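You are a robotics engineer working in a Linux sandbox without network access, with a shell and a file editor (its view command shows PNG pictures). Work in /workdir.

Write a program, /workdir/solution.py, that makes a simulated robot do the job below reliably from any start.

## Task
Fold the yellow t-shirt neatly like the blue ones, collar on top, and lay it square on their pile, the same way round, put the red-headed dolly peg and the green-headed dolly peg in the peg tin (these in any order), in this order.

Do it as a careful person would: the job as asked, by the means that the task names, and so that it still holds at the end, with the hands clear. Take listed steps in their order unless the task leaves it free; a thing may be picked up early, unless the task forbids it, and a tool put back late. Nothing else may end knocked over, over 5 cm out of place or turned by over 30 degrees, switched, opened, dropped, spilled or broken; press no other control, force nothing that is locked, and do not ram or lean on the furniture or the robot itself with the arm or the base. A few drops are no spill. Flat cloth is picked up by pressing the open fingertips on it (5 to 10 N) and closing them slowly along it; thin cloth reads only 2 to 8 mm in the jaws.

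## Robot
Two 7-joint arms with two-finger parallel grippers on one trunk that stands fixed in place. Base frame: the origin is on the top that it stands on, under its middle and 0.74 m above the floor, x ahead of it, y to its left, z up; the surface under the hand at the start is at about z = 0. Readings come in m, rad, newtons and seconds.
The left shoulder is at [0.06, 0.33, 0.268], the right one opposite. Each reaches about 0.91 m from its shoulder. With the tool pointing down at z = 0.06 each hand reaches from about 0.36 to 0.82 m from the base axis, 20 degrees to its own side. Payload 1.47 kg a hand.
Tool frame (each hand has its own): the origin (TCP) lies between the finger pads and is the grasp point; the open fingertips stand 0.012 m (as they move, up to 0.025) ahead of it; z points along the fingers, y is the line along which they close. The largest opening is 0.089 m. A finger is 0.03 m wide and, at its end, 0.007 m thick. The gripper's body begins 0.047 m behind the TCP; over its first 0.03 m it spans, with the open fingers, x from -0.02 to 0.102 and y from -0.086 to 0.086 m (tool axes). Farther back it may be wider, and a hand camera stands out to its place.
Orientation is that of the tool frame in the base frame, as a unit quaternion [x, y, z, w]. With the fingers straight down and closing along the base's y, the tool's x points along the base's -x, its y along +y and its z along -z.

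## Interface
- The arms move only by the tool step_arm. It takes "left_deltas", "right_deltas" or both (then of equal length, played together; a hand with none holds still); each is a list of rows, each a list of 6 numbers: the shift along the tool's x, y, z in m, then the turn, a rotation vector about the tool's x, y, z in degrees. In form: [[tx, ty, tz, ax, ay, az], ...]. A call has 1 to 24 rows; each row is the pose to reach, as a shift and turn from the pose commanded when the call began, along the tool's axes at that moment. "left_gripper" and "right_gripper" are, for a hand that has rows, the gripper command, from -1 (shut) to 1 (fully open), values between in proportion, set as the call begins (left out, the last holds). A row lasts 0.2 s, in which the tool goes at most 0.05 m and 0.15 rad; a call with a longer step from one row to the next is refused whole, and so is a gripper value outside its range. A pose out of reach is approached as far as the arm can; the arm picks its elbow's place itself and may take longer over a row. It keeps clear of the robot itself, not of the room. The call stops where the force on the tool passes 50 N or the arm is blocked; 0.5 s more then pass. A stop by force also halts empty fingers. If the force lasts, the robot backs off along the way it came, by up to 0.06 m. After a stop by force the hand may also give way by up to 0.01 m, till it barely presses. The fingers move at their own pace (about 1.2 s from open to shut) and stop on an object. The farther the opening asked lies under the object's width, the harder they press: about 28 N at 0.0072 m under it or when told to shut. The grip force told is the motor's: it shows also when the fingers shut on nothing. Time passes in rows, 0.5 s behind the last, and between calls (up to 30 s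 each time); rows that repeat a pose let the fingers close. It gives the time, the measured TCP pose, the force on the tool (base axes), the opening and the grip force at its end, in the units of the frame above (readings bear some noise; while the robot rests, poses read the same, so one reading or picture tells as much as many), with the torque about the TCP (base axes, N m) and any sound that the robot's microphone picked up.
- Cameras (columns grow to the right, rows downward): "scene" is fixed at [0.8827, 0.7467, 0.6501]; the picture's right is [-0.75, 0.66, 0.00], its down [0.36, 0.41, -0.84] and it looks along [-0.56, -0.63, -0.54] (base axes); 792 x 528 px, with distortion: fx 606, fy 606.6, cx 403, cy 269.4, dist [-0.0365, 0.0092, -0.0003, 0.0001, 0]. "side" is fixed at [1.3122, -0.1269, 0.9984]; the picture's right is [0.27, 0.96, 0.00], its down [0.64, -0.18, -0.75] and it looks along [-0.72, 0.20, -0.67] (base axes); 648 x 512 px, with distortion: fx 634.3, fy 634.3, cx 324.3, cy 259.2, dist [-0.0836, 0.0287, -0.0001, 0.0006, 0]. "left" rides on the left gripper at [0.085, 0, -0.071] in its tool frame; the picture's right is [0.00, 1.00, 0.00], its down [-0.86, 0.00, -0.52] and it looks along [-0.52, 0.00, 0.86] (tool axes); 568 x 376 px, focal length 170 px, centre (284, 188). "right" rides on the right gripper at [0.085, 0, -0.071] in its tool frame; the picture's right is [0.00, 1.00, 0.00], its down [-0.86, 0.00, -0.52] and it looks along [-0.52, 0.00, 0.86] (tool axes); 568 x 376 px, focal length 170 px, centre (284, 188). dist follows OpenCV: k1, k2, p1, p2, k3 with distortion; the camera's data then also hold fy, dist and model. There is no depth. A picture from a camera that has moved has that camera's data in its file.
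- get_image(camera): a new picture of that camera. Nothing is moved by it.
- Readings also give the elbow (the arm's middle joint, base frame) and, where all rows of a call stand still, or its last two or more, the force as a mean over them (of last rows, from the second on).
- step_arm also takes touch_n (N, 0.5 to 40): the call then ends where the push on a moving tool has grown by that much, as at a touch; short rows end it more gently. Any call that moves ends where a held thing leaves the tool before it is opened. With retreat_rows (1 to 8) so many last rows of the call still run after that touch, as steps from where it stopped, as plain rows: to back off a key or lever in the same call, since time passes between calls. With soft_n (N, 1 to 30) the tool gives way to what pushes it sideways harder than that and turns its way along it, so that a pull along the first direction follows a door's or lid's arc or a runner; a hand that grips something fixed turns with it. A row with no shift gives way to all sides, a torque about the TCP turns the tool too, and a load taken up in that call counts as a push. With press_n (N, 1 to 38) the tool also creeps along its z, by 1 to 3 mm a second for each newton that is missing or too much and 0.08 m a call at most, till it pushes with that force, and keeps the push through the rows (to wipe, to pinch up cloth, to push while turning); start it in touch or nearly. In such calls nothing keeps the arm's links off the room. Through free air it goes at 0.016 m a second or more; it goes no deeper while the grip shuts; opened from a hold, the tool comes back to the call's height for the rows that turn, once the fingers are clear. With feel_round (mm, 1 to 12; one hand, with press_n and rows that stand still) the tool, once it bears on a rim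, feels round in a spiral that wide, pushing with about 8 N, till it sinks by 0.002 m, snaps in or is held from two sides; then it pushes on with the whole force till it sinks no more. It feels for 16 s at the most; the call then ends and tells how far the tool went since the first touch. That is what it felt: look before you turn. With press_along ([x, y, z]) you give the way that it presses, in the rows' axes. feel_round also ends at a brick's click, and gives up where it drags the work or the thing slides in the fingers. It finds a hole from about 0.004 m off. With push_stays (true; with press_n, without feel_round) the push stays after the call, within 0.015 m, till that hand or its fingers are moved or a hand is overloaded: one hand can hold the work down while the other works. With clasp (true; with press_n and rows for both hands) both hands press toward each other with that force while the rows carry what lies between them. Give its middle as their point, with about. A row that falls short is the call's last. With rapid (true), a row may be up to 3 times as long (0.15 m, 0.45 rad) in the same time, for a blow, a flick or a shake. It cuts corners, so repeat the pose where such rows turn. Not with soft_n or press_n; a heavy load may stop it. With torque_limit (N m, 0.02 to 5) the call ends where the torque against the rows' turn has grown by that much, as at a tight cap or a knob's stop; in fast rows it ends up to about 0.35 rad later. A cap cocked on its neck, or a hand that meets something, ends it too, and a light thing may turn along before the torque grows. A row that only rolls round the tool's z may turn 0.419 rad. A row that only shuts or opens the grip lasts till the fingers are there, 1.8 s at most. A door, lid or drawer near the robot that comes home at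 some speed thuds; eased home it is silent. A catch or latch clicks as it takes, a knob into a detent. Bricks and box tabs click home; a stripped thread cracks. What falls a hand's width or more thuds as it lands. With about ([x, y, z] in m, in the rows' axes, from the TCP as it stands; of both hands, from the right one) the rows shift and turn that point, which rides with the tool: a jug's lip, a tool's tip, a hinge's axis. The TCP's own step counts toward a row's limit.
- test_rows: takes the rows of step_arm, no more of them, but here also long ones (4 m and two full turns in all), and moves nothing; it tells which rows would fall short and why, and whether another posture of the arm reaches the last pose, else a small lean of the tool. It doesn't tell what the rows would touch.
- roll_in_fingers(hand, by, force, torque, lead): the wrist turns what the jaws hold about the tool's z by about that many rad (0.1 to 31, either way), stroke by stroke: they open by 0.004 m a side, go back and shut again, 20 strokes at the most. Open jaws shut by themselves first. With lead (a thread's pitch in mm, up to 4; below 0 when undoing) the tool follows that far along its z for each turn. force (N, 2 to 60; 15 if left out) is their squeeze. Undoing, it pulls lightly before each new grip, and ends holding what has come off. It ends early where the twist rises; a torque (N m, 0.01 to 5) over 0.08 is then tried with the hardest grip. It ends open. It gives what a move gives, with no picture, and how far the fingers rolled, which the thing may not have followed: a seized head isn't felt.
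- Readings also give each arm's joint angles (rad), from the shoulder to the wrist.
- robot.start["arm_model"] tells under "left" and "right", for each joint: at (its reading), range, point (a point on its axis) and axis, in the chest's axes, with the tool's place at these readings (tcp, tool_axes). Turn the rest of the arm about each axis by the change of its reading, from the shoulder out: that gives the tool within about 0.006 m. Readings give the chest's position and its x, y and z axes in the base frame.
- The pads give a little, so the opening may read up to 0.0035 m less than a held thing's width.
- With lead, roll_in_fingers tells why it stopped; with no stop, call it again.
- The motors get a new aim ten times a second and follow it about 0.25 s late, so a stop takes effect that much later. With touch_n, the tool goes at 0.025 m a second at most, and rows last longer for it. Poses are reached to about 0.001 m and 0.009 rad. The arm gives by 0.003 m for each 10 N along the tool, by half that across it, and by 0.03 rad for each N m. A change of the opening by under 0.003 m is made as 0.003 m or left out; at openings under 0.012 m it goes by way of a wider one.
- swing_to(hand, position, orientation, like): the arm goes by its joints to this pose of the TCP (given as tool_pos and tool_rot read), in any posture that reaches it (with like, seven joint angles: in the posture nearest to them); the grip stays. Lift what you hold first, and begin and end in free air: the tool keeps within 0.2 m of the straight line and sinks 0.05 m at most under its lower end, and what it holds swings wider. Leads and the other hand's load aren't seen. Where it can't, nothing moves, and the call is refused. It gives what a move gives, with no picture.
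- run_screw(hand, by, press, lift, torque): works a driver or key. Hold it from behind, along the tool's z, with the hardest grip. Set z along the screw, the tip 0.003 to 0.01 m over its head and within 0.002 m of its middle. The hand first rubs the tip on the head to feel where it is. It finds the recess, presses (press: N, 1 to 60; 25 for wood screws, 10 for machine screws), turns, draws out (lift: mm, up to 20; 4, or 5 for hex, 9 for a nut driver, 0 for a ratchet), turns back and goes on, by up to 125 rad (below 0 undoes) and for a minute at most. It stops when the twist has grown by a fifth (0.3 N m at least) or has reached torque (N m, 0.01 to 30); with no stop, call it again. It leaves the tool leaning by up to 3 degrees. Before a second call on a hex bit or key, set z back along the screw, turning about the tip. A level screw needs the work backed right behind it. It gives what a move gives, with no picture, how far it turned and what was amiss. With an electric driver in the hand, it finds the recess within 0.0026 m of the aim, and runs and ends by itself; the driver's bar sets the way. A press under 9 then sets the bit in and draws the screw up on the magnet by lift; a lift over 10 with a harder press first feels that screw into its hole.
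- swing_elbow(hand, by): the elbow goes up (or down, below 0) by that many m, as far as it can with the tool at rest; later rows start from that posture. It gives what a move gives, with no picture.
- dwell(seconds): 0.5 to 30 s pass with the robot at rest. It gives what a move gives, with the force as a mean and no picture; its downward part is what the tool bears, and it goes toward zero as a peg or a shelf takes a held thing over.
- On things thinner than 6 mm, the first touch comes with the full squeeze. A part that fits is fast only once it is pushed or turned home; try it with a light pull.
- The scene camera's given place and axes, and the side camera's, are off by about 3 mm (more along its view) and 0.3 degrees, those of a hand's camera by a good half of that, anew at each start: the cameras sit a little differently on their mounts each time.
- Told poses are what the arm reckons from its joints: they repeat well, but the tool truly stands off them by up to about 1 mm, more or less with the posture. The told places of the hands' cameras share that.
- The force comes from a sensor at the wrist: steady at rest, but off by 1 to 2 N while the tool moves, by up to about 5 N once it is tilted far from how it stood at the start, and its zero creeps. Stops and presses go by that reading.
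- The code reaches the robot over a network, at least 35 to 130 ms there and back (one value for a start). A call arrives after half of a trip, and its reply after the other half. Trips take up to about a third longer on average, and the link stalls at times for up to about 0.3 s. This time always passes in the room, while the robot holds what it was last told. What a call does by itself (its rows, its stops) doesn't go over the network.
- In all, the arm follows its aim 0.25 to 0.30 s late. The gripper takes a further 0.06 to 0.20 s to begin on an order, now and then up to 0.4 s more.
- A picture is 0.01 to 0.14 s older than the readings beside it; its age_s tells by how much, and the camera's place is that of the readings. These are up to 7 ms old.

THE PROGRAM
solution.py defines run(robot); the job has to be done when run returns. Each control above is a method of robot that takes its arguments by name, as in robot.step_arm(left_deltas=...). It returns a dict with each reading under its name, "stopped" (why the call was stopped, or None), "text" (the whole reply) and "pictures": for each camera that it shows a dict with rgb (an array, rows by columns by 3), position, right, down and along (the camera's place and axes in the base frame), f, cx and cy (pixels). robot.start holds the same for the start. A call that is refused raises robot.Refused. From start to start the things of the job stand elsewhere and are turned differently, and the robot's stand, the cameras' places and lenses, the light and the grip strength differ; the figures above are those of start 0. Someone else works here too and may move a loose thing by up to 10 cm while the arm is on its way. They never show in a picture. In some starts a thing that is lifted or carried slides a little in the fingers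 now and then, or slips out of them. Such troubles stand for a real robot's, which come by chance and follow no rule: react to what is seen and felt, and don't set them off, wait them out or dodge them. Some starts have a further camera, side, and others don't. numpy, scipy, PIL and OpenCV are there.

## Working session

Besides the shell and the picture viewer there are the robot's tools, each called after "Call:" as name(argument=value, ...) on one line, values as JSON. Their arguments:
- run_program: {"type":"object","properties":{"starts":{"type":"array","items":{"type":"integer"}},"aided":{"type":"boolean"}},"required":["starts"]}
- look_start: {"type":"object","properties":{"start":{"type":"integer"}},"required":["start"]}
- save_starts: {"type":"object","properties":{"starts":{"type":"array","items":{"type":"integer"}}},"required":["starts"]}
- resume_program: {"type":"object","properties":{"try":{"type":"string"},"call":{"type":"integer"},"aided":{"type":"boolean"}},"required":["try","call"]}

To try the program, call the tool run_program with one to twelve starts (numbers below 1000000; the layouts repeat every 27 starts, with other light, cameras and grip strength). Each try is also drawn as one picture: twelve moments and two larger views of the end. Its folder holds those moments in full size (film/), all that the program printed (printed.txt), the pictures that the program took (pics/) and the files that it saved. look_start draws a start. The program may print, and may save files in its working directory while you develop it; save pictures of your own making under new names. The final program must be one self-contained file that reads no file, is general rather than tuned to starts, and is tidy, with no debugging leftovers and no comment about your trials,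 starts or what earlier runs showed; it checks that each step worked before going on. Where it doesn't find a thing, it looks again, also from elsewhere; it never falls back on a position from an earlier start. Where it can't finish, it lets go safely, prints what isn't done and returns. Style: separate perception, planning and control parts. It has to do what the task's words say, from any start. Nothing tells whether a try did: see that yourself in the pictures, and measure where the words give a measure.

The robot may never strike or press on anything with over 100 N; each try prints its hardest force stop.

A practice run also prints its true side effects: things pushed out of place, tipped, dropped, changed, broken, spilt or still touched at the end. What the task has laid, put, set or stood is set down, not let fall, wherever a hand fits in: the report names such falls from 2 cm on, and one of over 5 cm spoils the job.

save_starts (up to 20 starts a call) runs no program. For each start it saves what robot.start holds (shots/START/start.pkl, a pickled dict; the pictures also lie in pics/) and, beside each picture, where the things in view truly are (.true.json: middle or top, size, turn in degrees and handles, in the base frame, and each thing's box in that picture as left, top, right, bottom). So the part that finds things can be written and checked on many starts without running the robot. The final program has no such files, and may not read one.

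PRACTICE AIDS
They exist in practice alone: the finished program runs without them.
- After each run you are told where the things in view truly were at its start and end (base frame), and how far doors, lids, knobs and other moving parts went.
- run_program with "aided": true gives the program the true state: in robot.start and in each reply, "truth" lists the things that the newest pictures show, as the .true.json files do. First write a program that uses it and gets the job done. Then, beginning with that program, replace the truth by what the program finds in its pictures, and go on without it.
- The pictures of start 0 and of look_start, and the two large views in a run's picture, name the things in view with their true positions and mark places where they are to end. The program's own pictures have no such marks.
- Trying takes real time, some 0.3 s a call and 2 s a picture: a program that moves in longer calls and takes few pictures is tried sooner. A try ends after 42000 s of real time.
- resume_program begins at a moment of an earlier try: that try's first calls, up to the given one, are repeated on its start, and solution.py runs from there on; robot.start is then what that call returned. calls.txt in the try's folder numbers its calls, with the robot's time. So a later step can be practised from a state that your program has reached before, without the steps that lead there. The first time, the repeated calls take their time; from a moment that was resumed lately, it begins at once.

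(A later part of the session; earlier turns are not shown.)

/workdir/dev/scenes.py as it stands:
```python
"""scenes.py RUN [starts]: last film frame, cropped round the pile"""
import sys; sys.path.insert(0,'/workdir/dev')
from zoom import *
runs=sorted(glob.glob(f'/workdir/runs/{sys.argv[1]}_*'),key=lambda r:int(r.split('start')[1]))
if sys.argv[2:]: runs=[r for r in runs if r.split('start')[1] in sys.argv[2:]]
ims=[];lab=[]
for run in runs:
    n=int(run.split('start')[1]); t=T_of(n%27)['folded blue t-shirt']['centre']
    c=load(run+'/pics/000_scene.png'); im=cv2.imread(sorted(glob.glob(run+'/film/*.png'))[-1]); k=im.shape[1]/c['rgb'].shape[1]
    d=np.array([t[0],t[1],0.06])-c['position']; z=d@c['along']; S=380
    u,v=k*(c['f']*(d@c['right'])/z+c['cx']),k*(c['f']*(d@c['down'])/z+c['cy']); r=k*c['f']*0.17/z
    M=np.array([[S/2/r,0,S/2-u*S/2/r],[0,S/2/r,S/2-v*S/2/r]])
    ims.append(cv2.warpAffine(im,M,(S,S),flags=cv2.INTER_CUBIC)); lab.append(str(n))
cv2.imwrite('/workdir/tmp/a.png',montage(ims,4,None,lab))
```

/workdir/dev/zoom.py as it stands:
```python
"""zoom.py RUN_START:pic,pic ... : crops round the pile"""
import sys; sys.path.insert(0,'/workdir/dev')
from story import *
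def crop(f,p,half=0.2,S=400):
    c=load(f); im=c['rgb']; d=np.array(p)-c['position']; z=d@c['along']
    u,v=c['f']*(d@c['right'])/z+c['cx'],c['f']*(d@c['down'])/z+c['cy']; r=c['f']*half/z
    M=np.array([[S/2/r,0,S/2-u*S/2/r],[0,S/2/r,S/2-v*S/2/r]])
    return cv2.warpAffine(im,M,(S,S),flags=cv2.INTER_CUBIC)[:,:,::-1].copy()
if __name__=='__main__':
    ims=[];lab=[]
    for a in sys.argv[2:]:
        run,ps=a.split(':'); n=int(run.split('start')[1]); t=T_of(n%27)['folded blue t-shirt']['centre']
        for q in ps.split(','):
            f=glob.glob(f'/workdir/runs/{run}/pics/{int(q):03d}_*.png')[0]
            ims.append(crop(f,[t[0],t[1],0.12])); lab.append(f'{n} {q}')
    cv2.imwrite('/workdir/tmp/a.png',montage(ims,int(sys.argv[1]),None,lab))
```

Call:
run_program(starts=[147,148,149,150,151,152,153,154,155,156,157,159])

```text
start 147: the program ran to its end; ended at 228 s after 112 calls; force stops 0; side effects: none; picture: runs/035_start147/film.png
truly, at the start (base frame, m): yellow t-shirt middle [0.425, -0.161, 0.032], its own corners (two of the hem, then the upper outer ends) [[0.39, -0.089, 0.001], [0.425, -0.153, 0.001], [0.352, -0.245, 0.001], [0.475, -0.08, 0.001]], the middle of its top edge [0.436, -0.247, 0.005], 21% lying open; red-headed dolly peg middle [0.54, 0.205, 0.016], turned 96.0 degrees; peg tin top [0.442, 0.205, 0.012], turned 90.0 degrees; green-headed dolly peg middle [0.641, 0.194, 0.016], turned -129.0 degrees; peg tin middle [0.442, 0.205, 0.031], turned 90.0 degrees; peg board middle [0.52, 0.205, 0.004], turned 90.0 degrees; folded blue t-shirt middle [0.531, 0.405, 0.039], turned 93.0 degrees
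truly, at the end (base frame, m): yellow t-shirt middle [0.55, 0.404, 0.064], its own corners (two of the hem, then the upper outer ends) [[0.461, 0.365, 0.058], [0.46, 0.429, 0.06], [0.609, 0.494, 0.093], [0.55, 0.36, 0.061]], the middle of its top edge [0.436, 0.423, 0.051], 28% lying open; red-headed dolly peg middle [0.46, 0.217, 0.02], turned 87.0 degrees; peg tin top [0.439, 0.213, 0.012], turned 91.0 degrees; green-headed dolly peg middle [0.438, 0.211, 0.02], turned -100.0 degrees; peg tin middle [0.439, 0.213, 0.031], turned 91.0 degrees; peg board middle [0.52, 0.205, 0.004], turned 90.0 degrees; folded blue t-shirt middle [0.531, 0.405, 0.039], turned 93.0 degrees; folded blue t-shirt middle [0.53, 0.412, 0.018], turned 90.0 degrees; linen board middle [0.532, 0.41, 0.004], turned 92.0 degrees; ironing basket middle [0.547, -0.486, 0.04], turned 177.0 degrees
A move on the shirt failed: stopped in row 4 (left hand): the held thing left the tool; the commanded pose is now the measured one
Done: the yellow shirt lies folded on the pile, and both pegs are in the tin.

start 148: the program ran to its end; ended at 196 s after 102 calls; force stops 0; side effects: none; picture: runs/035_start148/film.png
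truly, at the start (base frame, m): yellow t-shirt middle [0.334, -0.14, 0.032], its own corners (two of the hem, then the upper outer ends) [[0.32, -0.061, 0.001], [0.336, -0.133, 0.001], [0.24, -0.2, 0.001], [0.404, -0.076, 0.001]], the middle of its top edge [0.32, -0.226, 0.005], 21% lying open; red-headed dolly peg middle [0.564, 0.163, 0.016], turned -92.0 degrees; peg tin top [0.442, 0.205, 0.012], turned 90.0 degrees; green-headed dolly peg middle [0.654, 0.227, 0.015], turned 137.0 degrees; peg tin middle [0.442, 0.205, 0.031], turned 90.0 degrees; peg board middle [0.52, 0.205, 0.004], turned 90.0 degrees; folded blue t-shirt middle [0.519, 0.41, 0.039], turned 91.0 degrees; folded blue t-shirt middle [0.52, 0.419, 0.018], turned 89.0 degrees; linen board middle [0.52, 0.415, 0.004], turned 90.0 degrees
truly, at the end (base frame, m): yellow t-shirt middle [0.532, 0.413, 0.063], its own corners (two of the hem, then the upper outer ends) [[0.461, 0.367, 0.057], [0.457, 0.441, 0.057], [0.509, 0.447, 0.058], [0.525, 0.352, 0.06]], the middle of its top edge [0.422, 0.417, 0.051], 28% lying open; red-headed dolly peg middle [0.461, 0.207, 0.02], turned -89.0 degrees; peg tin top [0.444, 0.205, 0.012], turned 90.0 degrees; green-headed dolly peg middle [0.434, 0.203, 0.02], turned 90.0 degrees; peg tin middle [0.444, 0.205, 0.031], turned 90.0 degrees; peg board middle [0.52, 0.205, 0.004], turned 90.0 degrees; folded blue t-shirt middle [0.519, 0.41, 0.039], turned 91.0 degrees; folded blue t-shirt middle [0.519, 0.419, 0.018], turned 89.0 degrees; linen board middle [0.52, 0.415, 0.004], turned 90.0 degrees; ironing basket middle [0.531, -0.511, 0.04], turned 176.0 degrees
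Done: the yellow shirt lies folded on the pile, and both pegs are in the tin.

start 149: the program ran to its end; ended at 201 s after 102 calls; force stops 0; side effects: none; picture: runs/035_start149/film.png
truly, at the start (base frame, m): yellow t-shirt middle [0.412, -0.185, 0.032], its own corners (two of the hem, then the upper outer ends) [[0.395, -0.107, 0.001], [0.414, -0.178, 0.001], [0.321, -0.249, 0.001], [0.48, -0.119, 0.001]], the middle of its top edge [0.402, -0.272, 0.005], 21% lying open; red-headed dolly peg middle [0.555, 0.172, 0.016], turned -96.0 degrees; peg tin top [0.452, 0.199, 0.012], turned 87.0 degrees; green-headed dolly peg middle [0.658, 0.129, 0.016], turned -12.0 degrees; peg tin middle [0.452, 0.199, 0.031], turned 87.0 degrees; peg board middle [0.53, 0.194, 0.004], turned 87.0 degrees; ironing basket middle [0.541, -0.462, 0.04], turned -171.0 degrees; folded blue t-shirt middle [0.526, 0.404, 0.039], turned 93.0 degrees; folded blue t-shirt middle [0.525, 0.411, 0.018], turned 91.0 degrees
truly, at the end (base frame, m): yellow t-shirt middle [0.541, 0.4, 0.064], its own corners (two of the hem, then the upper outer ends) [[0.47, 0.355, 0.059], [0.457, 0.451, 0.06], [0.513, 0.453, 0.062], [0.554, 0.364, 0.062]], the middle of its top edge [0.429, 0.396, 0.052], 29% lying open; red-headed dolly peg middle [0.47, 0.195, 0.02], turned -94.0 degrees; peg tin top [0.454, 0.198, 0.012], turned 87.0 degrees; green-headed dolly peg middle [0.441, 0.2, 0.02], turned -94.0 degrees; peg tin middle [0.454, 0.198, 0.031], turned 87.0 degrees; peg board middle [0.53, 0.194, 0.004], turned 87.0 degrees; folded blue t-shirt middle [0.526, 0.404, 0.039], turned 93.0 degrees; folded blue t-shirt middle [0.525, 0.411, 0.018], turned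 91.0 degrees; linen board middle [0.527, 0.409, 0.004], turned 92.0 degrees; ironing basket middle [0.541, -0.462, 0.04], turned -171.0 degrees
Done: the yellow shirt lies folded on the pile, and both pegs are in the tin.

start 150: the program ran to its end; ended at 189 s after 101 calls; force stops 0; side effects: none; picture: runs/035_start150/film.png
truly, at the start (base frame, m): yellow t-shirt middle [0.327, -0.177, 0.032], its own corners (two of the hem, then the upper outer ends) [[0.301, -0.102, 0.001], [0.328, -0.17, 0.001], [0.244, -0.252, 0.001], [0.386, -0.103, 0.001]], the middle of its top edge [0.327, -0.264, 0.005], 21% lying open; red-headed dolly peg middle [0.49, 0.255, 0.016], turned 96.0 degrees; peg tin top [0.392, 0.255, 0.012], turned 90.0 degrees; green-headed dolly peg middle [0.579, 0.292, 0.016], turned 153.0 degrees; peg tin middle [0.392, 0.255, 0.031], turned 90.0 degrees; peg board middle [0.47, 0.255, 0.004], turned 90.0 degrees; folded blue t-shirt middle [0.48, 0.461, 0.039], turned 89.0 degrees; folded blue t-shirt middle [0.481, 0.471, 0.018], turned 86.0 degrees; linen board middle [0.481, 0.466, 0.004], turned 88.0 degrees
truly, at the end (base frame, m): yellow t-shirt middle [0.491, 0.467, 0.063], its own corners (two of the hem, then the upper outer ends) [[0.414, 0.415, 0.059], [0.423, 0.492, 0.058], [0.477, 0.503, 0.062], [0.483, 0.41, 0.061]], the middle of its top edge [0.378, 0.475, 0.051], 28% lying open; red-headed dolly peg middle [0.403, 0.254, 0.02], turned 90.0 degrees; peg tin top [0.389, 0.255, 0.012], turned 90.0 degrees; green-headed dolly peg middle [0.374, 0.254, 0.02], turned 90.0 degrees; peg tin middle [0.389, 0.255, 0.031], turned 90.0 degrees; peg board middle [0.47, 0.255, 0.004], turned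 90.0 degrees; folded blue t-shirt middle [0.48, 0.461, 0.039], turned 89.0 degrees; folded blue t-shirt middle [0.481, 0.471, 0.018], turned 86.0 degrees; linen board middle [0.481, 0.466, 0.004], turned 88.0 degrees; ironing basket middle [0.448, -0.461, 0.04], turned 177.0 degrees
Done: the yellow shirt lies folded on the pile, and both pegs are in the tin.

start 151: the program ran to its end; ended at 202 s after 106 calls; force stops 0; side effects: none; picture: runs/035_start151/film.png
truly, at the start (base frame, m): yellow t-shirt middle [0.233, -0.073, 0.032], its own corners (two of the hem, then the upper outer ends) [[0.211, 0.004, 0.001], [0.235, -0.065, 0.001], [0.147, -0.143, 0.001], [0.296, -0.002, 0.001]], the middle of its top edge [0.229, -0.16, 0.005], 20% lying open; red-headed dolly peg middle [0.439, 0.276, 0.016], turned 177.0 degrees; peg tin top [0.304, 0.322, 0.012], turned 99.0 degrees; green-headed dolly peg middle [0.401, 0.363, 0.016], turned -116.0 degrees; peg tin middle [0.304, 0.322, 0.031], turned 99.0 degrees; folded blue t-shirt middle [0.425, 0.556, 0.039], turned 94.0 degrees; peg board middle [0.381, 0.333, 0.004], turned 99.0 degrees; folded blue t-shirt middle [0.423, 0.562, 0.018], turned 92.0 degrees; linen board middle [0.426, 0.561, 0.004], turned 93.0 degrees
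truly, at the end (base frame, m): yellow t-shirt middle [0.434, 0.554, 0.065], its own corners (two of the hem, then the upper outer ends) [[0.357, 0.518, 0.06], [0.362, 0.569, 0.059], [0.409, 0.624, 0.07], [0.43, 0.527, 0.066]], the middle of its top edge [0.323, 0.553, 0.051], 27% lying open; red-headed dolly peg middle [0.322, 0.322, 0.02], turned 98.0 degrees; peg tin top [0.305, 0.322, 0.012], turned 99.0 degrees; green-headed dolly peg middle [0.294, 0.317, 0.02], turned -81.0 degrees; peg tin middle [0.305, 0.322, 0.031], turned 99.0 degrees; peg board middle [0.381, 0.333, 0.004], turned 99.0 degrees; ironing basket middle [0.358, -0.332, 0.04], turned 167.0 degrees; folded blue t-shirt middle [0.425, 0.556, 0.039], turned 94.0 degrees; folded blue t-shirt middle [0.423, 0.562, 0.018], turned 92.0 degrees; linen board middle [0.426, 0.561, 0.004], turned 93.0 degrees
Done: the yellow shirt lies folded on the pile, and both pegs are in the tin.

start 152: the program ran to its end; ended at 194 s after 103 calls; force stops 0; side effects: none; picture: runs/035_start152/film.png
truly, at the start (base frame, m): yellow t-shirt middle [0.41, -0.171, 0.032], its own corners (two of the hem, then the upper outer ends) [[0.407, -0.091, 0.001], [0.414, -0.164, 0.001], [0.31, -0.219, 0.001], [0.488, -0.116, 0.001]], the middle of its top edge [0.387, -0.255, 0.005], 21% lying open; red-headed dolly peg middle [0.524, 0.125, 0.016], turned -89.0 degrees; peg tin top [0.45, 0.194, 0.012], turned 86.0 degrees; green-headed dolly peg middle [0.593, 0.211, 0.016], turned -104.0 degrees; peg tin middle [0.45, 0.194, 0.031], turned 86.0 degrees; peg board middle [0.528, 0.188, 0.004], turned 86.0 degrees; ironing basket middle [0.509, -0.479, 0.04], turned 175.0 degrees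; folded blue t-shirt middle [0.519, 0.41, 0.039], turned 91.0 degrees
truly, at the end (base frame, m): yellow t-shirt middle [0.531, 0.414, 0.063], its own corners (two of the hem, then the upper outer ends) [[0.45, 0.374, 0.059], [0.454, 0.44, 0.058], [0.511, 0.456, 0.06], [0.537, 0.357, 0.066]], the middle of its top edge [0.42, 0.408, 0.051], 27% lying open; red-headed dolly peg middle [0.465, 0.19, 0.02], turned -94.0 degrees; peg tin top [0.45, 0.194, 0.012], turned 86.0 degrees; green-headed dolly peg middle [0.436, 0.195, 0.02], turned -95.0 degrees; peg tin middle [0.45, 0.194, 0.031], turned 86.0 degrees; peg board middle [0.528, 0.188, 0.004], turned 86.0 degrees; folded blue t-shirt middle [0.519, 0.41, 0.039], turned 91.0 degrees; folded blue t-shirt middle [0.52, 0.419, 0.018], turned 89.0 degrees; linen board middle [0.52, 0.415, 0.004], turned 90.0 degrees; ironing basket middle [0.509, -0.479, 0.04], turned 175.0 degrees
Done: the yellow shirt lies folded on the pile, and both pegs are in the tin.

start 153: the program ran to its end; ended at 217 s after 110 calls; force stops 0; side effects: none; picture: runs/035_start153/film.png
truly, at the start (base frame, m): yellow t-shirt middle [0.27, -0.176, 0.032], its own corners (two of the hem, then the upper outer ends) [[0.263, -0.097, 0.001], [0.274, -0.17, 0.001], [0.173, -0.23, 0.001], [0.345, -0.118, 0.001]], the middle of its top edge [0.251, -0.261, 0.005], 21% lying open; red-headed dolly peg middle [0.372, 0.274, 0.016], turned -92.0 degrees; peg tin top [0.295, 0.23, 0.012], turned 93.0 degrees; green-headed dolly peg middle [0.496, 0.18, 0.016], turned -137.0 degrees; peg tin middle [0.295, 0.23, 0.031], turned 93.0 degrees; peg board middle [0.373, 0.234, 0.004], turned 93.0 degrees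; folded blue t-shirt middle [0.369, 0.46, 0.039], turned 91.0 degrees; folded blue t-shirt middle [0.369, 0.469, 0.018], turned 89.0 degrees; linen board middle [0.37, 0.465, 0.004], turned 90.0 degrees
truly, at the end (base frame, m): yellow t-shirt middle [0.383, 0.463, 0.063], its own corners (two of the hem, then the upper outer ends) [[0.306, 0.431, 0.058], [0.298, 0.502, 0.058], [0.375, 0.512, 0.059], [0.381, 0.406, 0.058]], the middle of its top edge [0.272, 0.457, 0.051], 27% lying open; red-headed dolly peg middle [0.299, 0.233, 0.02], turned -90.0 degrees; peg tin top [0.284, 0.239, 0.012], turned 90.0 degrees; green-headed dolly peg middle [0.27, 0.235, 0.02], turned -90.0 degrees; peg tin middle [0.284, 0.239, 0.031], turned 90.0 degrees; peg board middle [0.374, 0.234, 0.004], turned 93.0 degrees; folded blue t-shirt middle [0.369, 0.46, 0.039], turned 91.0 degrees; ironing basket middle [0.333, -0.418, 0.04], turned 172.0 degrees; folded blue t-shirt middle [0.369, 0.469, 0.018], turned 89.0 degrees; linen board middle [0.37, 0.465, 0.004], turned 90.0 degrees
Done: the yellow shirt lies folded on the pile, and both pegs are in the tin.

start 154: the program ran to its end; ended at 201 s after 102 calls; force stops 0; side effects: none; picture: runs/035_start154/film.png
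truly, at the start (base frame, m): yellow t-shirt middle [0.307, -0.222, 0.032], its own corners (two of the hem, then the upper outer ends) [[0.323, -0.144, 0.001], [0.313, -0.216, 0.001], [0.199, -0.245, 0.001], [0.396, -0.188, 0.001]], the middle of its top edge [0.264, -0.298, 0.005], 21% lying open; red-headed dolly peg middle [0.644, 0.2, 0.016], turned -130.0 degrees; peg tin top [0.442, 0.205, 0.012], turned 90.0 degrees; green-headed dolly peg middle [0.618, 0.112, 0.008], turned -3.0 degrees; peg tin middle [0.442, 0.205, 0.031], turned 90.0 degrees; peg board middle [0.52, 0.205, 0.004], turned 90.0 degrees
truly, at the end (base frame, m): yellow t-shirt middle [0.542, 0.418, 0.065], its own corners (two of the hem, then the upper outer ends) [[0.468, 0.405, 0.063], [0.467, 0.45, 0.06], [0.535, 0.489, 0.06], [0.534, 0.387, 0.066]], the middle of its top edge [0.432, 0.408, 0.051], 26% lying open; red-headed dolly peg middle [0.46, 0.202, 0.02], turned -90.0 degrees; peg tin top [0.444, 0.205, 0.012], turned 90.0 degrees; green-headed dolly peg middle [0.431, 0.202, 0.02], turned -90.0 degrees; peg tin middle [0.444, 0.205, 0.031], turned 90.0 degrees; peg board middle [0.52, 0.205, 0.004], turned 90.0 degrees; folded blue t-shirt middle [0.524, 0.41, 0.039], turned 94.0 degrees; folded blue t-shirt middle [0.522, 0.416, 0.018], turned 91.0 degrees; linen board middle [0.525, 0.415, 0.004], turned 93.0 degrees; ironing basket middle [0.535, -0.459, 0.04], turned 176.0 degrees
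Done: the yellow shirt lies folded on the pile, and both pegs are in the tin.

start 155: the program ran to its end; ended at 203 s after 102 calls; force stops 0; side effects: none; picture: runs/035_start155/film.png
truly, at the start (base frame, m): yellow t-shirt middle [0.275, -0.12, 0.032], its own corners (two of the hem, then the upper outer ends) [[0.25, -0.045, 0.001], [0.276, -0.113, 0.001], [0.191, -0.194, 0.001], [0.335, -0.047, 0.001]], the middle of its top edge [0.274, -0.207, 0.005], 21% lying open; red-headed dolly peg middle [0.497, 0.217, 0.016], turned -152.0 degrees; peg tin top [0.394, 0.247, 0.012], turned 90.0 degrees; green-headed dolly peg middle [0.612, 0.262, 0.014], turned -149.0 degrees; peg tin middle [0.394, 0.247, 0.031], turned 90.0 degrees; peg board middle [0.472, 0.247, 0.004], turned 90.0 degrees; folded blue t-shirt middle [0.494, 0.457, 0.039], turned 96.0 degrees; folded blue t-shirt middle [0.492, 0.462, 0.018], turned 93.0 degrees; linen board middle [0.495, 0.462, 0.004], turned 95.0 degrees
truly, at the end (base frame, m): yellow t-shirt middle [0.512, 0.459, 0.064], its own corners (two of the hem, then the upper outer ends) [[0.435, 0.41, 0.058], [0.436, 0.488, 0.058], [0.494, 0.519, 0.059], [0.52, 0.392, 0.066]], the middle of its top edge [0.403, 0.449, 0.051], 27% lying open; red-headed dolly peg middle [0.416, 0.248, 0.02], turned -90.0 degrees; peg tin top [0.398, 0.247, 0.012], turned 91.0 degrees; green-headed dolly peg middle [0.388, 0.244, 0.02], turned -90.0 degrees; peg tin middle [0.398, 0.247, 0.031], turned 91.0 degrees; peg board middle [0.472, 0.247, 0.004], turned 90.0 degrees; folded blue t-shirt middle [0.494, 0.457, 0.039], turned 96.0 degrees; folded blue t-shirt middle [0.492, 0.462, 0.018], turned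 93.0 degrees; linen board middle [0.495, 0.462, 0.004], turned 95.0 degrees; ironing basket middle [0.488, -0.438, 0.04], turned -173.0 degrees
Done: the yellow shirt lies folded on the pile, and both pegs are in the tin.

start 156: the program ran to its end; ended at 212 s after 102 calls; force stops 0; side effects: none; picture: runs/035_start156/film.png
truly, at the start (base frame, m): yellow t-shirt middle [0.426, -0.224, 0.032], its own corners (two of the hem, then the upper outer ends) [[0.443, -0.146, 0.001], [0.431, -0.219, 0.001], [0.317, -0.245, 0.001], [0.516, -0.192, 0.001]], the middle of its top edge [0.382, -0.299, 0.005], 21% lying open; red-headed dolly peg middle [0.568, 0.14, 0.016], turned 48.0 degrees; peg tin top [0.445, 0.168, 0.012], turned 93.0 degrees; green-headed dolly peg middle [0.641, 0.162, 0.016], turned 80.0 degrees; peg tin middle [0.445, 0.168, 0.031], turned 93.0 degrees; peg board middle [0.523, 0.172, 0.004], turned 93.0 degrees; folded blue t-shirt middle [0.519, 0.41, 0.039], turned 91.0 degrees; folded blue t-shirt middle [0.52, 0.419, 0.018], turned 89.0 degrees; linen board middle [0.52, 0.415, 0.004], turned 90.0 degrees
truly, at the end (base frame, m): yellow t-shirt middle [0.535, 0.417, 0.064], its own corners (two of the hem, then the upper outer ends) [[0.473, 0.385, 0.057], [0.476, 0.431, 0.059], [0.518, 0.473, 0.065], [0.523, 0.38, 0.059]], the middle of its top edge [0.425, 0.416, 0.051], 28% lying open; red-headed dolly peg middle [0.464, 0.173, 0.02], turned 91.0 degrees; peg tin top [0.447, 0.169, 0.012], turned 93.0 degrees; green-headed dolly peg middle [0.438, 0.172, 0.02], turned 92.0 degrees; peg tin middle [0.447, 0.169, 0.031], turned 93.0 degrees; peg board middle [0.523, 0.172, 0.004], turned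 93.0 degrees; folded blue t-shirt middle [0.519, 0.41, 0.039], turned 91.0 degrees; folded blue t-shirt middle [0.519, 0.419, 0.018], turned 89.0 degrees; linen board middle [0.52, 0.415, 0.004], turned 90.0 degrees; ironing basket middle [0.524, -0.512, 0.04], turned -178.0 degrees
Done: the yellow shirt lies folded on the pile, and both pegs are in the tin.

start 157: the program ran to its end; ended at 201 s after 102 calls; force stops 0; side effects: none; picture: runs/035_start157/film.png
truly, at the start (base frame, m): yellow t-shirt middle [0.307, -0.18, 0.032], its own corners (two of the hem, then the upper outer ends) [[0.313, -0.101, 0.001], [0.311, -0.174, 0.001], [0.202, -0.216, 0.001], [0.391, -0.136, 0.001]], the middle of its top edge [0.273, -0.26, 0.005], 21% lying open; red-headed dolly peg middle [0.483, 0.205, 0.016], turned 67.0 degrees; peg tin top [0.405, 0.246, 0.012], turned 85.0 degrees; green-headed dolly peg middle [0.585, 0.257, 0.016], turned 89.0 degrees; peg tin middle [0.405, 0.246, 0.031], turned 85.0 degrees; folded blue t-shirt middle [0.492, 0.46, 0.039], turned 88.0 degrees; peg board middle [0.482, 0.239, 0.004], turned 85.0 degrees; folded blue t-shirt middle [0.493, 0.471, 0.018], turned 86.0 degrees; linen board middle [0.493, 0.465, 0.004], turned 87.0 degrees
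truly, at the end (base frame, m): yellow t-shirt middle [0.506, 0.455, 0.063], its own corners (two of the hem, then the upper outer ends) [[0.424, 0.41, 0.058], [0.429, 0.486, 0.058], [0.493, 0.483, 0.06], [0.507, 0.403, 0.064]], the middle of its top edge [0.393, 0.455, 0.051], 28% lying open; red-headed dolly peg middle [0.425, 0.244, 0.02], turned 84.0 degrees; peg tin top [0.406, 0.246, 0.012], turned 84.0 degrees; green-headed dolly peg middle [0.392, 0.246, 0.02], turned 84.0 degrees; peg tin middle [0.406, 0.246, 0.031], turned 84.0 degrees; peg board middle [0.483, 0.239, 0.004], turned 85.0 degrees; folded blue t-shirt middle [0.492, 0.46, 0.039], turned 88.0 degrees; folded blue t-shirt middle [0.493, 0.471, 0.018], turned 86.0 degrees; linen board middle [0.493, 0.465, 0.004], turned 87.0 degrees; ironing basket middle [0.477, -0.437, 0.04], turned 179.0 degrees
Done: the yellow shirt lies folded on the pile, and both pegs are in the tin.

start 159: the program ran to its end; ended at 212 s after 111 calls; force stops 0; side effects: none; picture: runs/035_start159/film.png
truly, at the start (base frame, m): yellow t-shirt middle [0.18, -0.033, 0.032], its own corners (two of the hem, then the upper outer ends) [[0.184, 0.047, 0.001], [0.184, -0.026, 0.001], [0.075, -0.071, 0.001], [0.263, 0.013, 0.001]], the middle of its top edge [0.148, -0.114, 0.005], 21% lying open; red-headed dolly peg middle [0.36, 0.307, 0.016], turned 163.0 degrees; peg tin top [0.242, 0.265, 0.012], turned 90.0 degrees; green-headed dolly peg middle [0.457, 0.23, 0.015], turned -161.0 degrees; folded blue t-shirt middle [0.329, 0.502, 0.039], turned 92.0 degrees; folded blue t-shirt middle [0.329, 0.51, 0.018], turned 90.0 degrees; linen board middle [0.33, 0.507, 0.004], turned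 91.0 degrees; peg board middle [0.32, 0.265, 0.004], turned 90.0 degrees; peg tin middle [0.242, 0.265, 0.031], turned 90.0 degrees
truly, at the end (base frame, m): yellow t-shirt middle [0.342, 0.501, 0.064], its own corners (two of the hem, then the upper outer ends) [[0.27, 0.484, 0.059], [0.269, 0.525, 0.059], [0.319, 0.527, 0.058], [0.338, 0.466, 0.063]], the middle of its top edge [0.229, 0.493, 0.051], 27% lying open; red-headed dolly peg middle [0.262, 0.257, 0.02], turned 90.0 degrees; peg tin top [0.245, 0.265, 0.012], turned 90.0 degrees; green-headed dolly peg middle [0.231, 0.255, 0.02], turned 89.0 degrees; peg tin middle [0.245, 0.265, 0.031], turned 90.0 degrees; peg board middle [0.32, 0.265, 0.004], turned 90.0 degrees; ironing basket middle [0.314, -0.388, 0.04], turned 172.0 degrees; folded blue t-shirt middle [0.329, 0.502, 0.039], turned 92.0 degrees; folded blue t-shirt middle [0.329, 0.51, 0.018], turned 90.0 degrees; linen board middle [0.33, 0.507, 0.004], turned 91.0 degrees
Done: the yellow shirt lies folded on the pile, and both pegs are in the tin.
```

```bash
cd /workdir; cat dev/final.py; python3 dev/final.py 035
```

```text
"""final.py RUN [starts]: last overhead look at the pile (no log needed), with the pile's outline at the start"""
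import sys; sys.path.insert(0,'/workdir/dev')
from zoom import *
runs=sorted(glob.glob(f'/workdir/runs/{sys.argv[1]}_*'),key=lambda r:int(r.split('start')[1]))
if sys.argv[2:]: runs=[r for r in runs if r.split('start')[1] in sys.argv[2:]]
ims=[];lab=[]
for run in runs:
    n=int(run.split('start')[1]); b=T_of(n%27)['folded blue t-shirt']; t=b['centre']
    F=[f for f in sorted(glob.glob(run+'/pics/*left.png'))[1:] if np.linalg.norm(np.array(json.load(open(f[:-3]+'json'))['position'][:2])-t[:2]-[.015,0])<.05]
    p=load(F[-1]); S=330; res=0.3/S
    im=ortho(p,t[0]-0.15,t[0]+0.15,t[1]-0.15,t[1]+0.15,res=res,z=0.064)[:S,:S,::-1].copy()
    B=Box(np.zeros(2),direction(b['yaw']-90),0.229,0.189)
    cv2.polylines(im,[np.array([(B.at(i*0.1145,j*0.0945)[::-1]+0.15)/res for i,j in ((1,1),(1,-1),(-1,-1),(-1,1))]).round().astype('i4')],True,(255,255,255),1)
    ims.append(im); lab.append(f'{n} {F[-1][-12:-9]}'); B.centre=np.array(t[:2])
    c=find_cloth(p,.064)
    if c is None: print(n,'no cloth'); continue
    k=find_packet(c); q=B.local(c.points); lo,hi=np.percentile(q,[.1,99.9],axis=0)*1000
    print(n,'x %.0f..%.0f y %.0f..%.0f'%(lo[0],hi[0],lo[1],hi[1]), 'packet L%.0f W%.0f turn %.0f'%(k.length*1e3,k.width*1e3,heading(k.axis)-heading(B.axis)) if k else 'no packet')
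cv2.imwrite('/workdir/tmp/a.png',montage(ims,4,None,lab))
147 x -102..115 y -100..100 packet L202 W192 turn -0
148 x -98..115 y -91..104 packet L208 W190 turn 0
149 x -100..114 y -115..94 packet L209 W205 turn 1
150 x -103..109 y -92..105 packet L209 W192 turn -1
151 x -103..103 y -100..93 packet L204 W185 turn -7
152 x -104..111 y -91..99 packet L210 W187 turn -1
153 x -98..109 y -89..97 packet L201 W180 turn 3
154 x -94..118 y -87..102 packet L206 W183 turn -2
155 x -91..128 y -93..98 packet L211 W187 turn -2
156 x -96..121 y -85..106 packet L213 W183 turn -2
157 x -100..115 y -98..92 packet L209 W188 turn 1
159 x -106..110 y -98..88 packet L212 W183 turn -0
```

View /workdir/tmp/a.png

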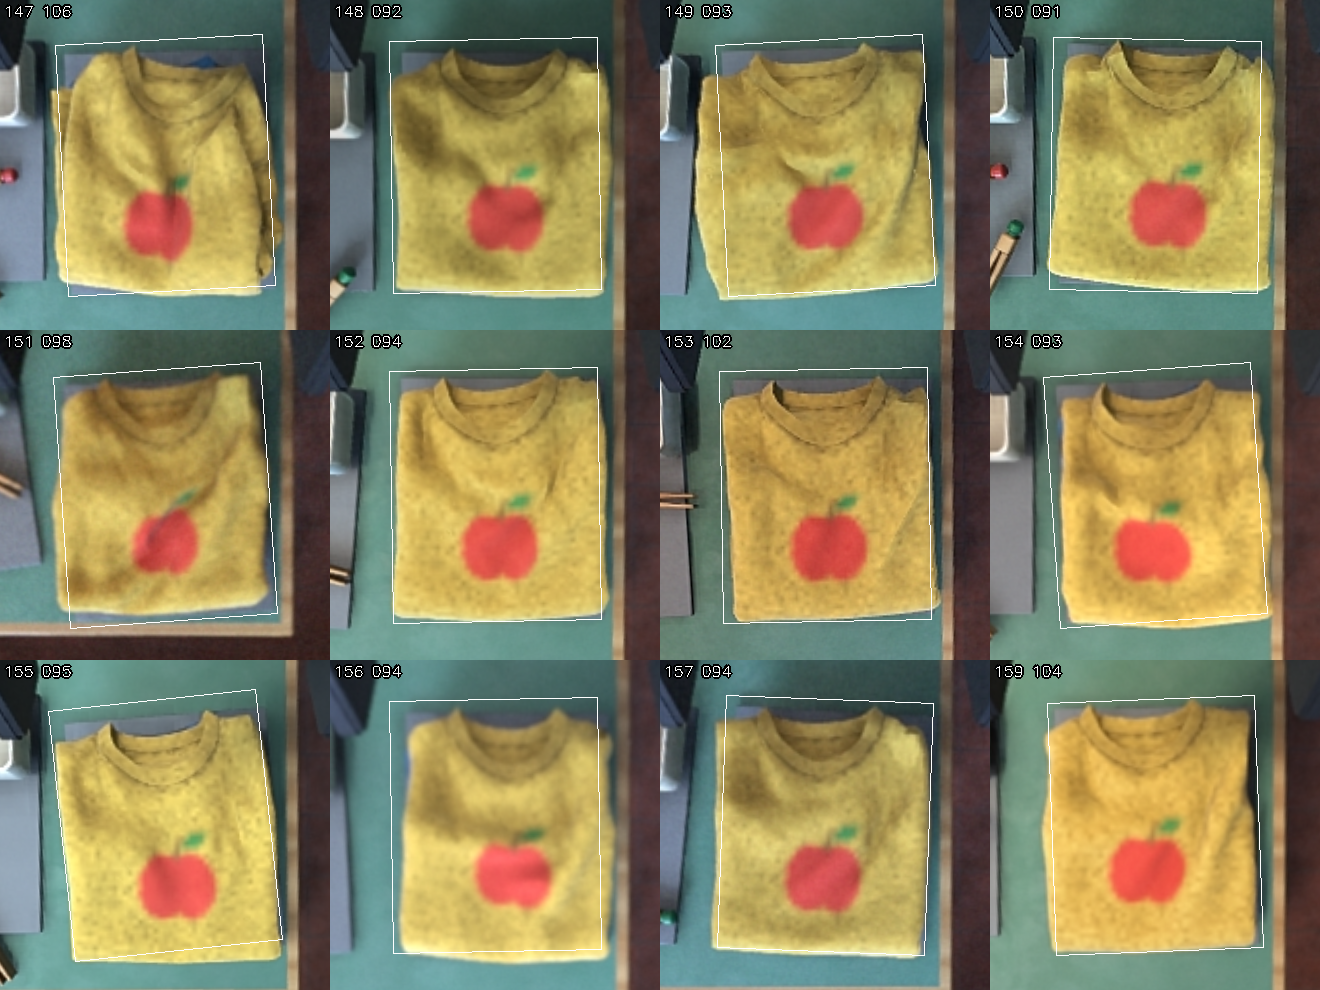

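```bash
cd /workdir && cat dev/stages.py | head -30; python3 dev/stages.py 035 147 149 151 155; cp tmp/a.png tmp/b.png; python3 dev/scenes.py 035; sed -n 1,200p runs/035_start147/calls.txt | awk '{printf "%s:%s:%s  ", $1,$2,substr($4,1,5)}'
```

```text
"""stages.py RUN starts: right-camera looks at the shirt (no log needed)"""
import sys; sys.path.insert(0,'/workdir/dev')
from zoom import *
ims=[];lab=[];N=6
for n in sys.argv[2:]:
    run=f'/workdir/runs/{sys.argv[1]}_start{n}'
    F=sorted(glob.glob(run+'/pics/*right.png'))[1:]
    for f in F[-N:]:
        p=load(f); c=find_cloth(p,.006); m=(c.points.min(0)+c.points.max(0))/2; S=300; h=.25
        ims.append(ortho(p,m[0]-h,m[0]+h,m[1]-h,m[1]+h,res=2*h/S,z=.006)[:S,:S,::-1].copy()); lab.append(f'{n} {f[-13:-10]}')
cv2.imwrite('/workdir/tmp/a.png',montage(ims,N,None,lab))
1:3.1:swing  2:7.9:swing  3:8.1:get_i  4:8.2:get_i  5:9.5:step_  6:9.7:get_i  7:12.5:step_  8:12.6:get_i  9:12.8:get_i  10:14.0:step_  11:14.1:get_i  12:16.9:step_  13:18.2:step_  14:23.9:step_  15:27.8:step_  16:31.0:step_  17:34.7:step_  18:37.4:step_  19:39.9:step_  20:40.0:get_i  21:43.4:step_  22:44.7:step_  23:50.4:step_  24:53.5:step_  25:54.8:step_  26:59.2:step_  27:61.7:step_  28:63.3:step_  29:63.5:get_i  30:66.5:step_  31:67.8:step_  32:73.5:step_  33:76.0:step_  34:79.3:step_  35:80.8:step_  36:81.0:get_i  37:83.9:step_  38:85.2:step_  39:87.5:step_  40:90.1:step_  41:93.2:step_  42:95.2:step_  43:95.4:get_i  44:98.1:step_  45:99.4:step_  46:105.1:step_  47:106.4:step_  48:110.4:step_  49:112.8:step_  50:114.5:step_  51:114.7:get_i  52:115.8:step_  53:115.9:get_i  54:118.5:step_  55:119.7:step_  56:121.0:step_  57:126.7:step_  58:130.8:step_  59:133.9:step_  60:136.6:step_  61:136.7:get_i  62:138.0:step_  63:139.7:step_  64:141.0:step_  65:146.5:step_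  66:147.4:step_  67:149.3:step_  68:151.8:step_  69:151.9:get_i  70:153.9:step_  71:154.0:get_i  72:155.3:step_  73:157.7:step_  74:159.0:step_  75:161.1:step_  76:163.3:step_  77:167.6:step_  78:170.5:step_  79:172.3:step_  80:174.4:step_  81:176.8:step_  82:176.9:get_i  83:178.8:step_  84:179.0:get_i  85:180.0:get_i  86:182.6:step_  87:182.9:get_i  88:183.9:step_  89:187.5:step_  90:188.9:step_  91:191.0:step_  92:192.1:step_  93:194.7:step_  94:194.8:get_i  95:200.3:step_  96:202.7:step_  97:204.5:step_  98:204.6:get_i  99:205.7:get_i  100:208.0:step_  101:208.2:get_i  102:209.1:step_  103:212.6:step_  104:214.1:step_  105:215.3:step_  106:217.4:step_  107:220.0:step_  108:220.1:get_i  109:224.1:step_  110:226.0:step_  111:227.7:step_  112:227.8:get_i  
```

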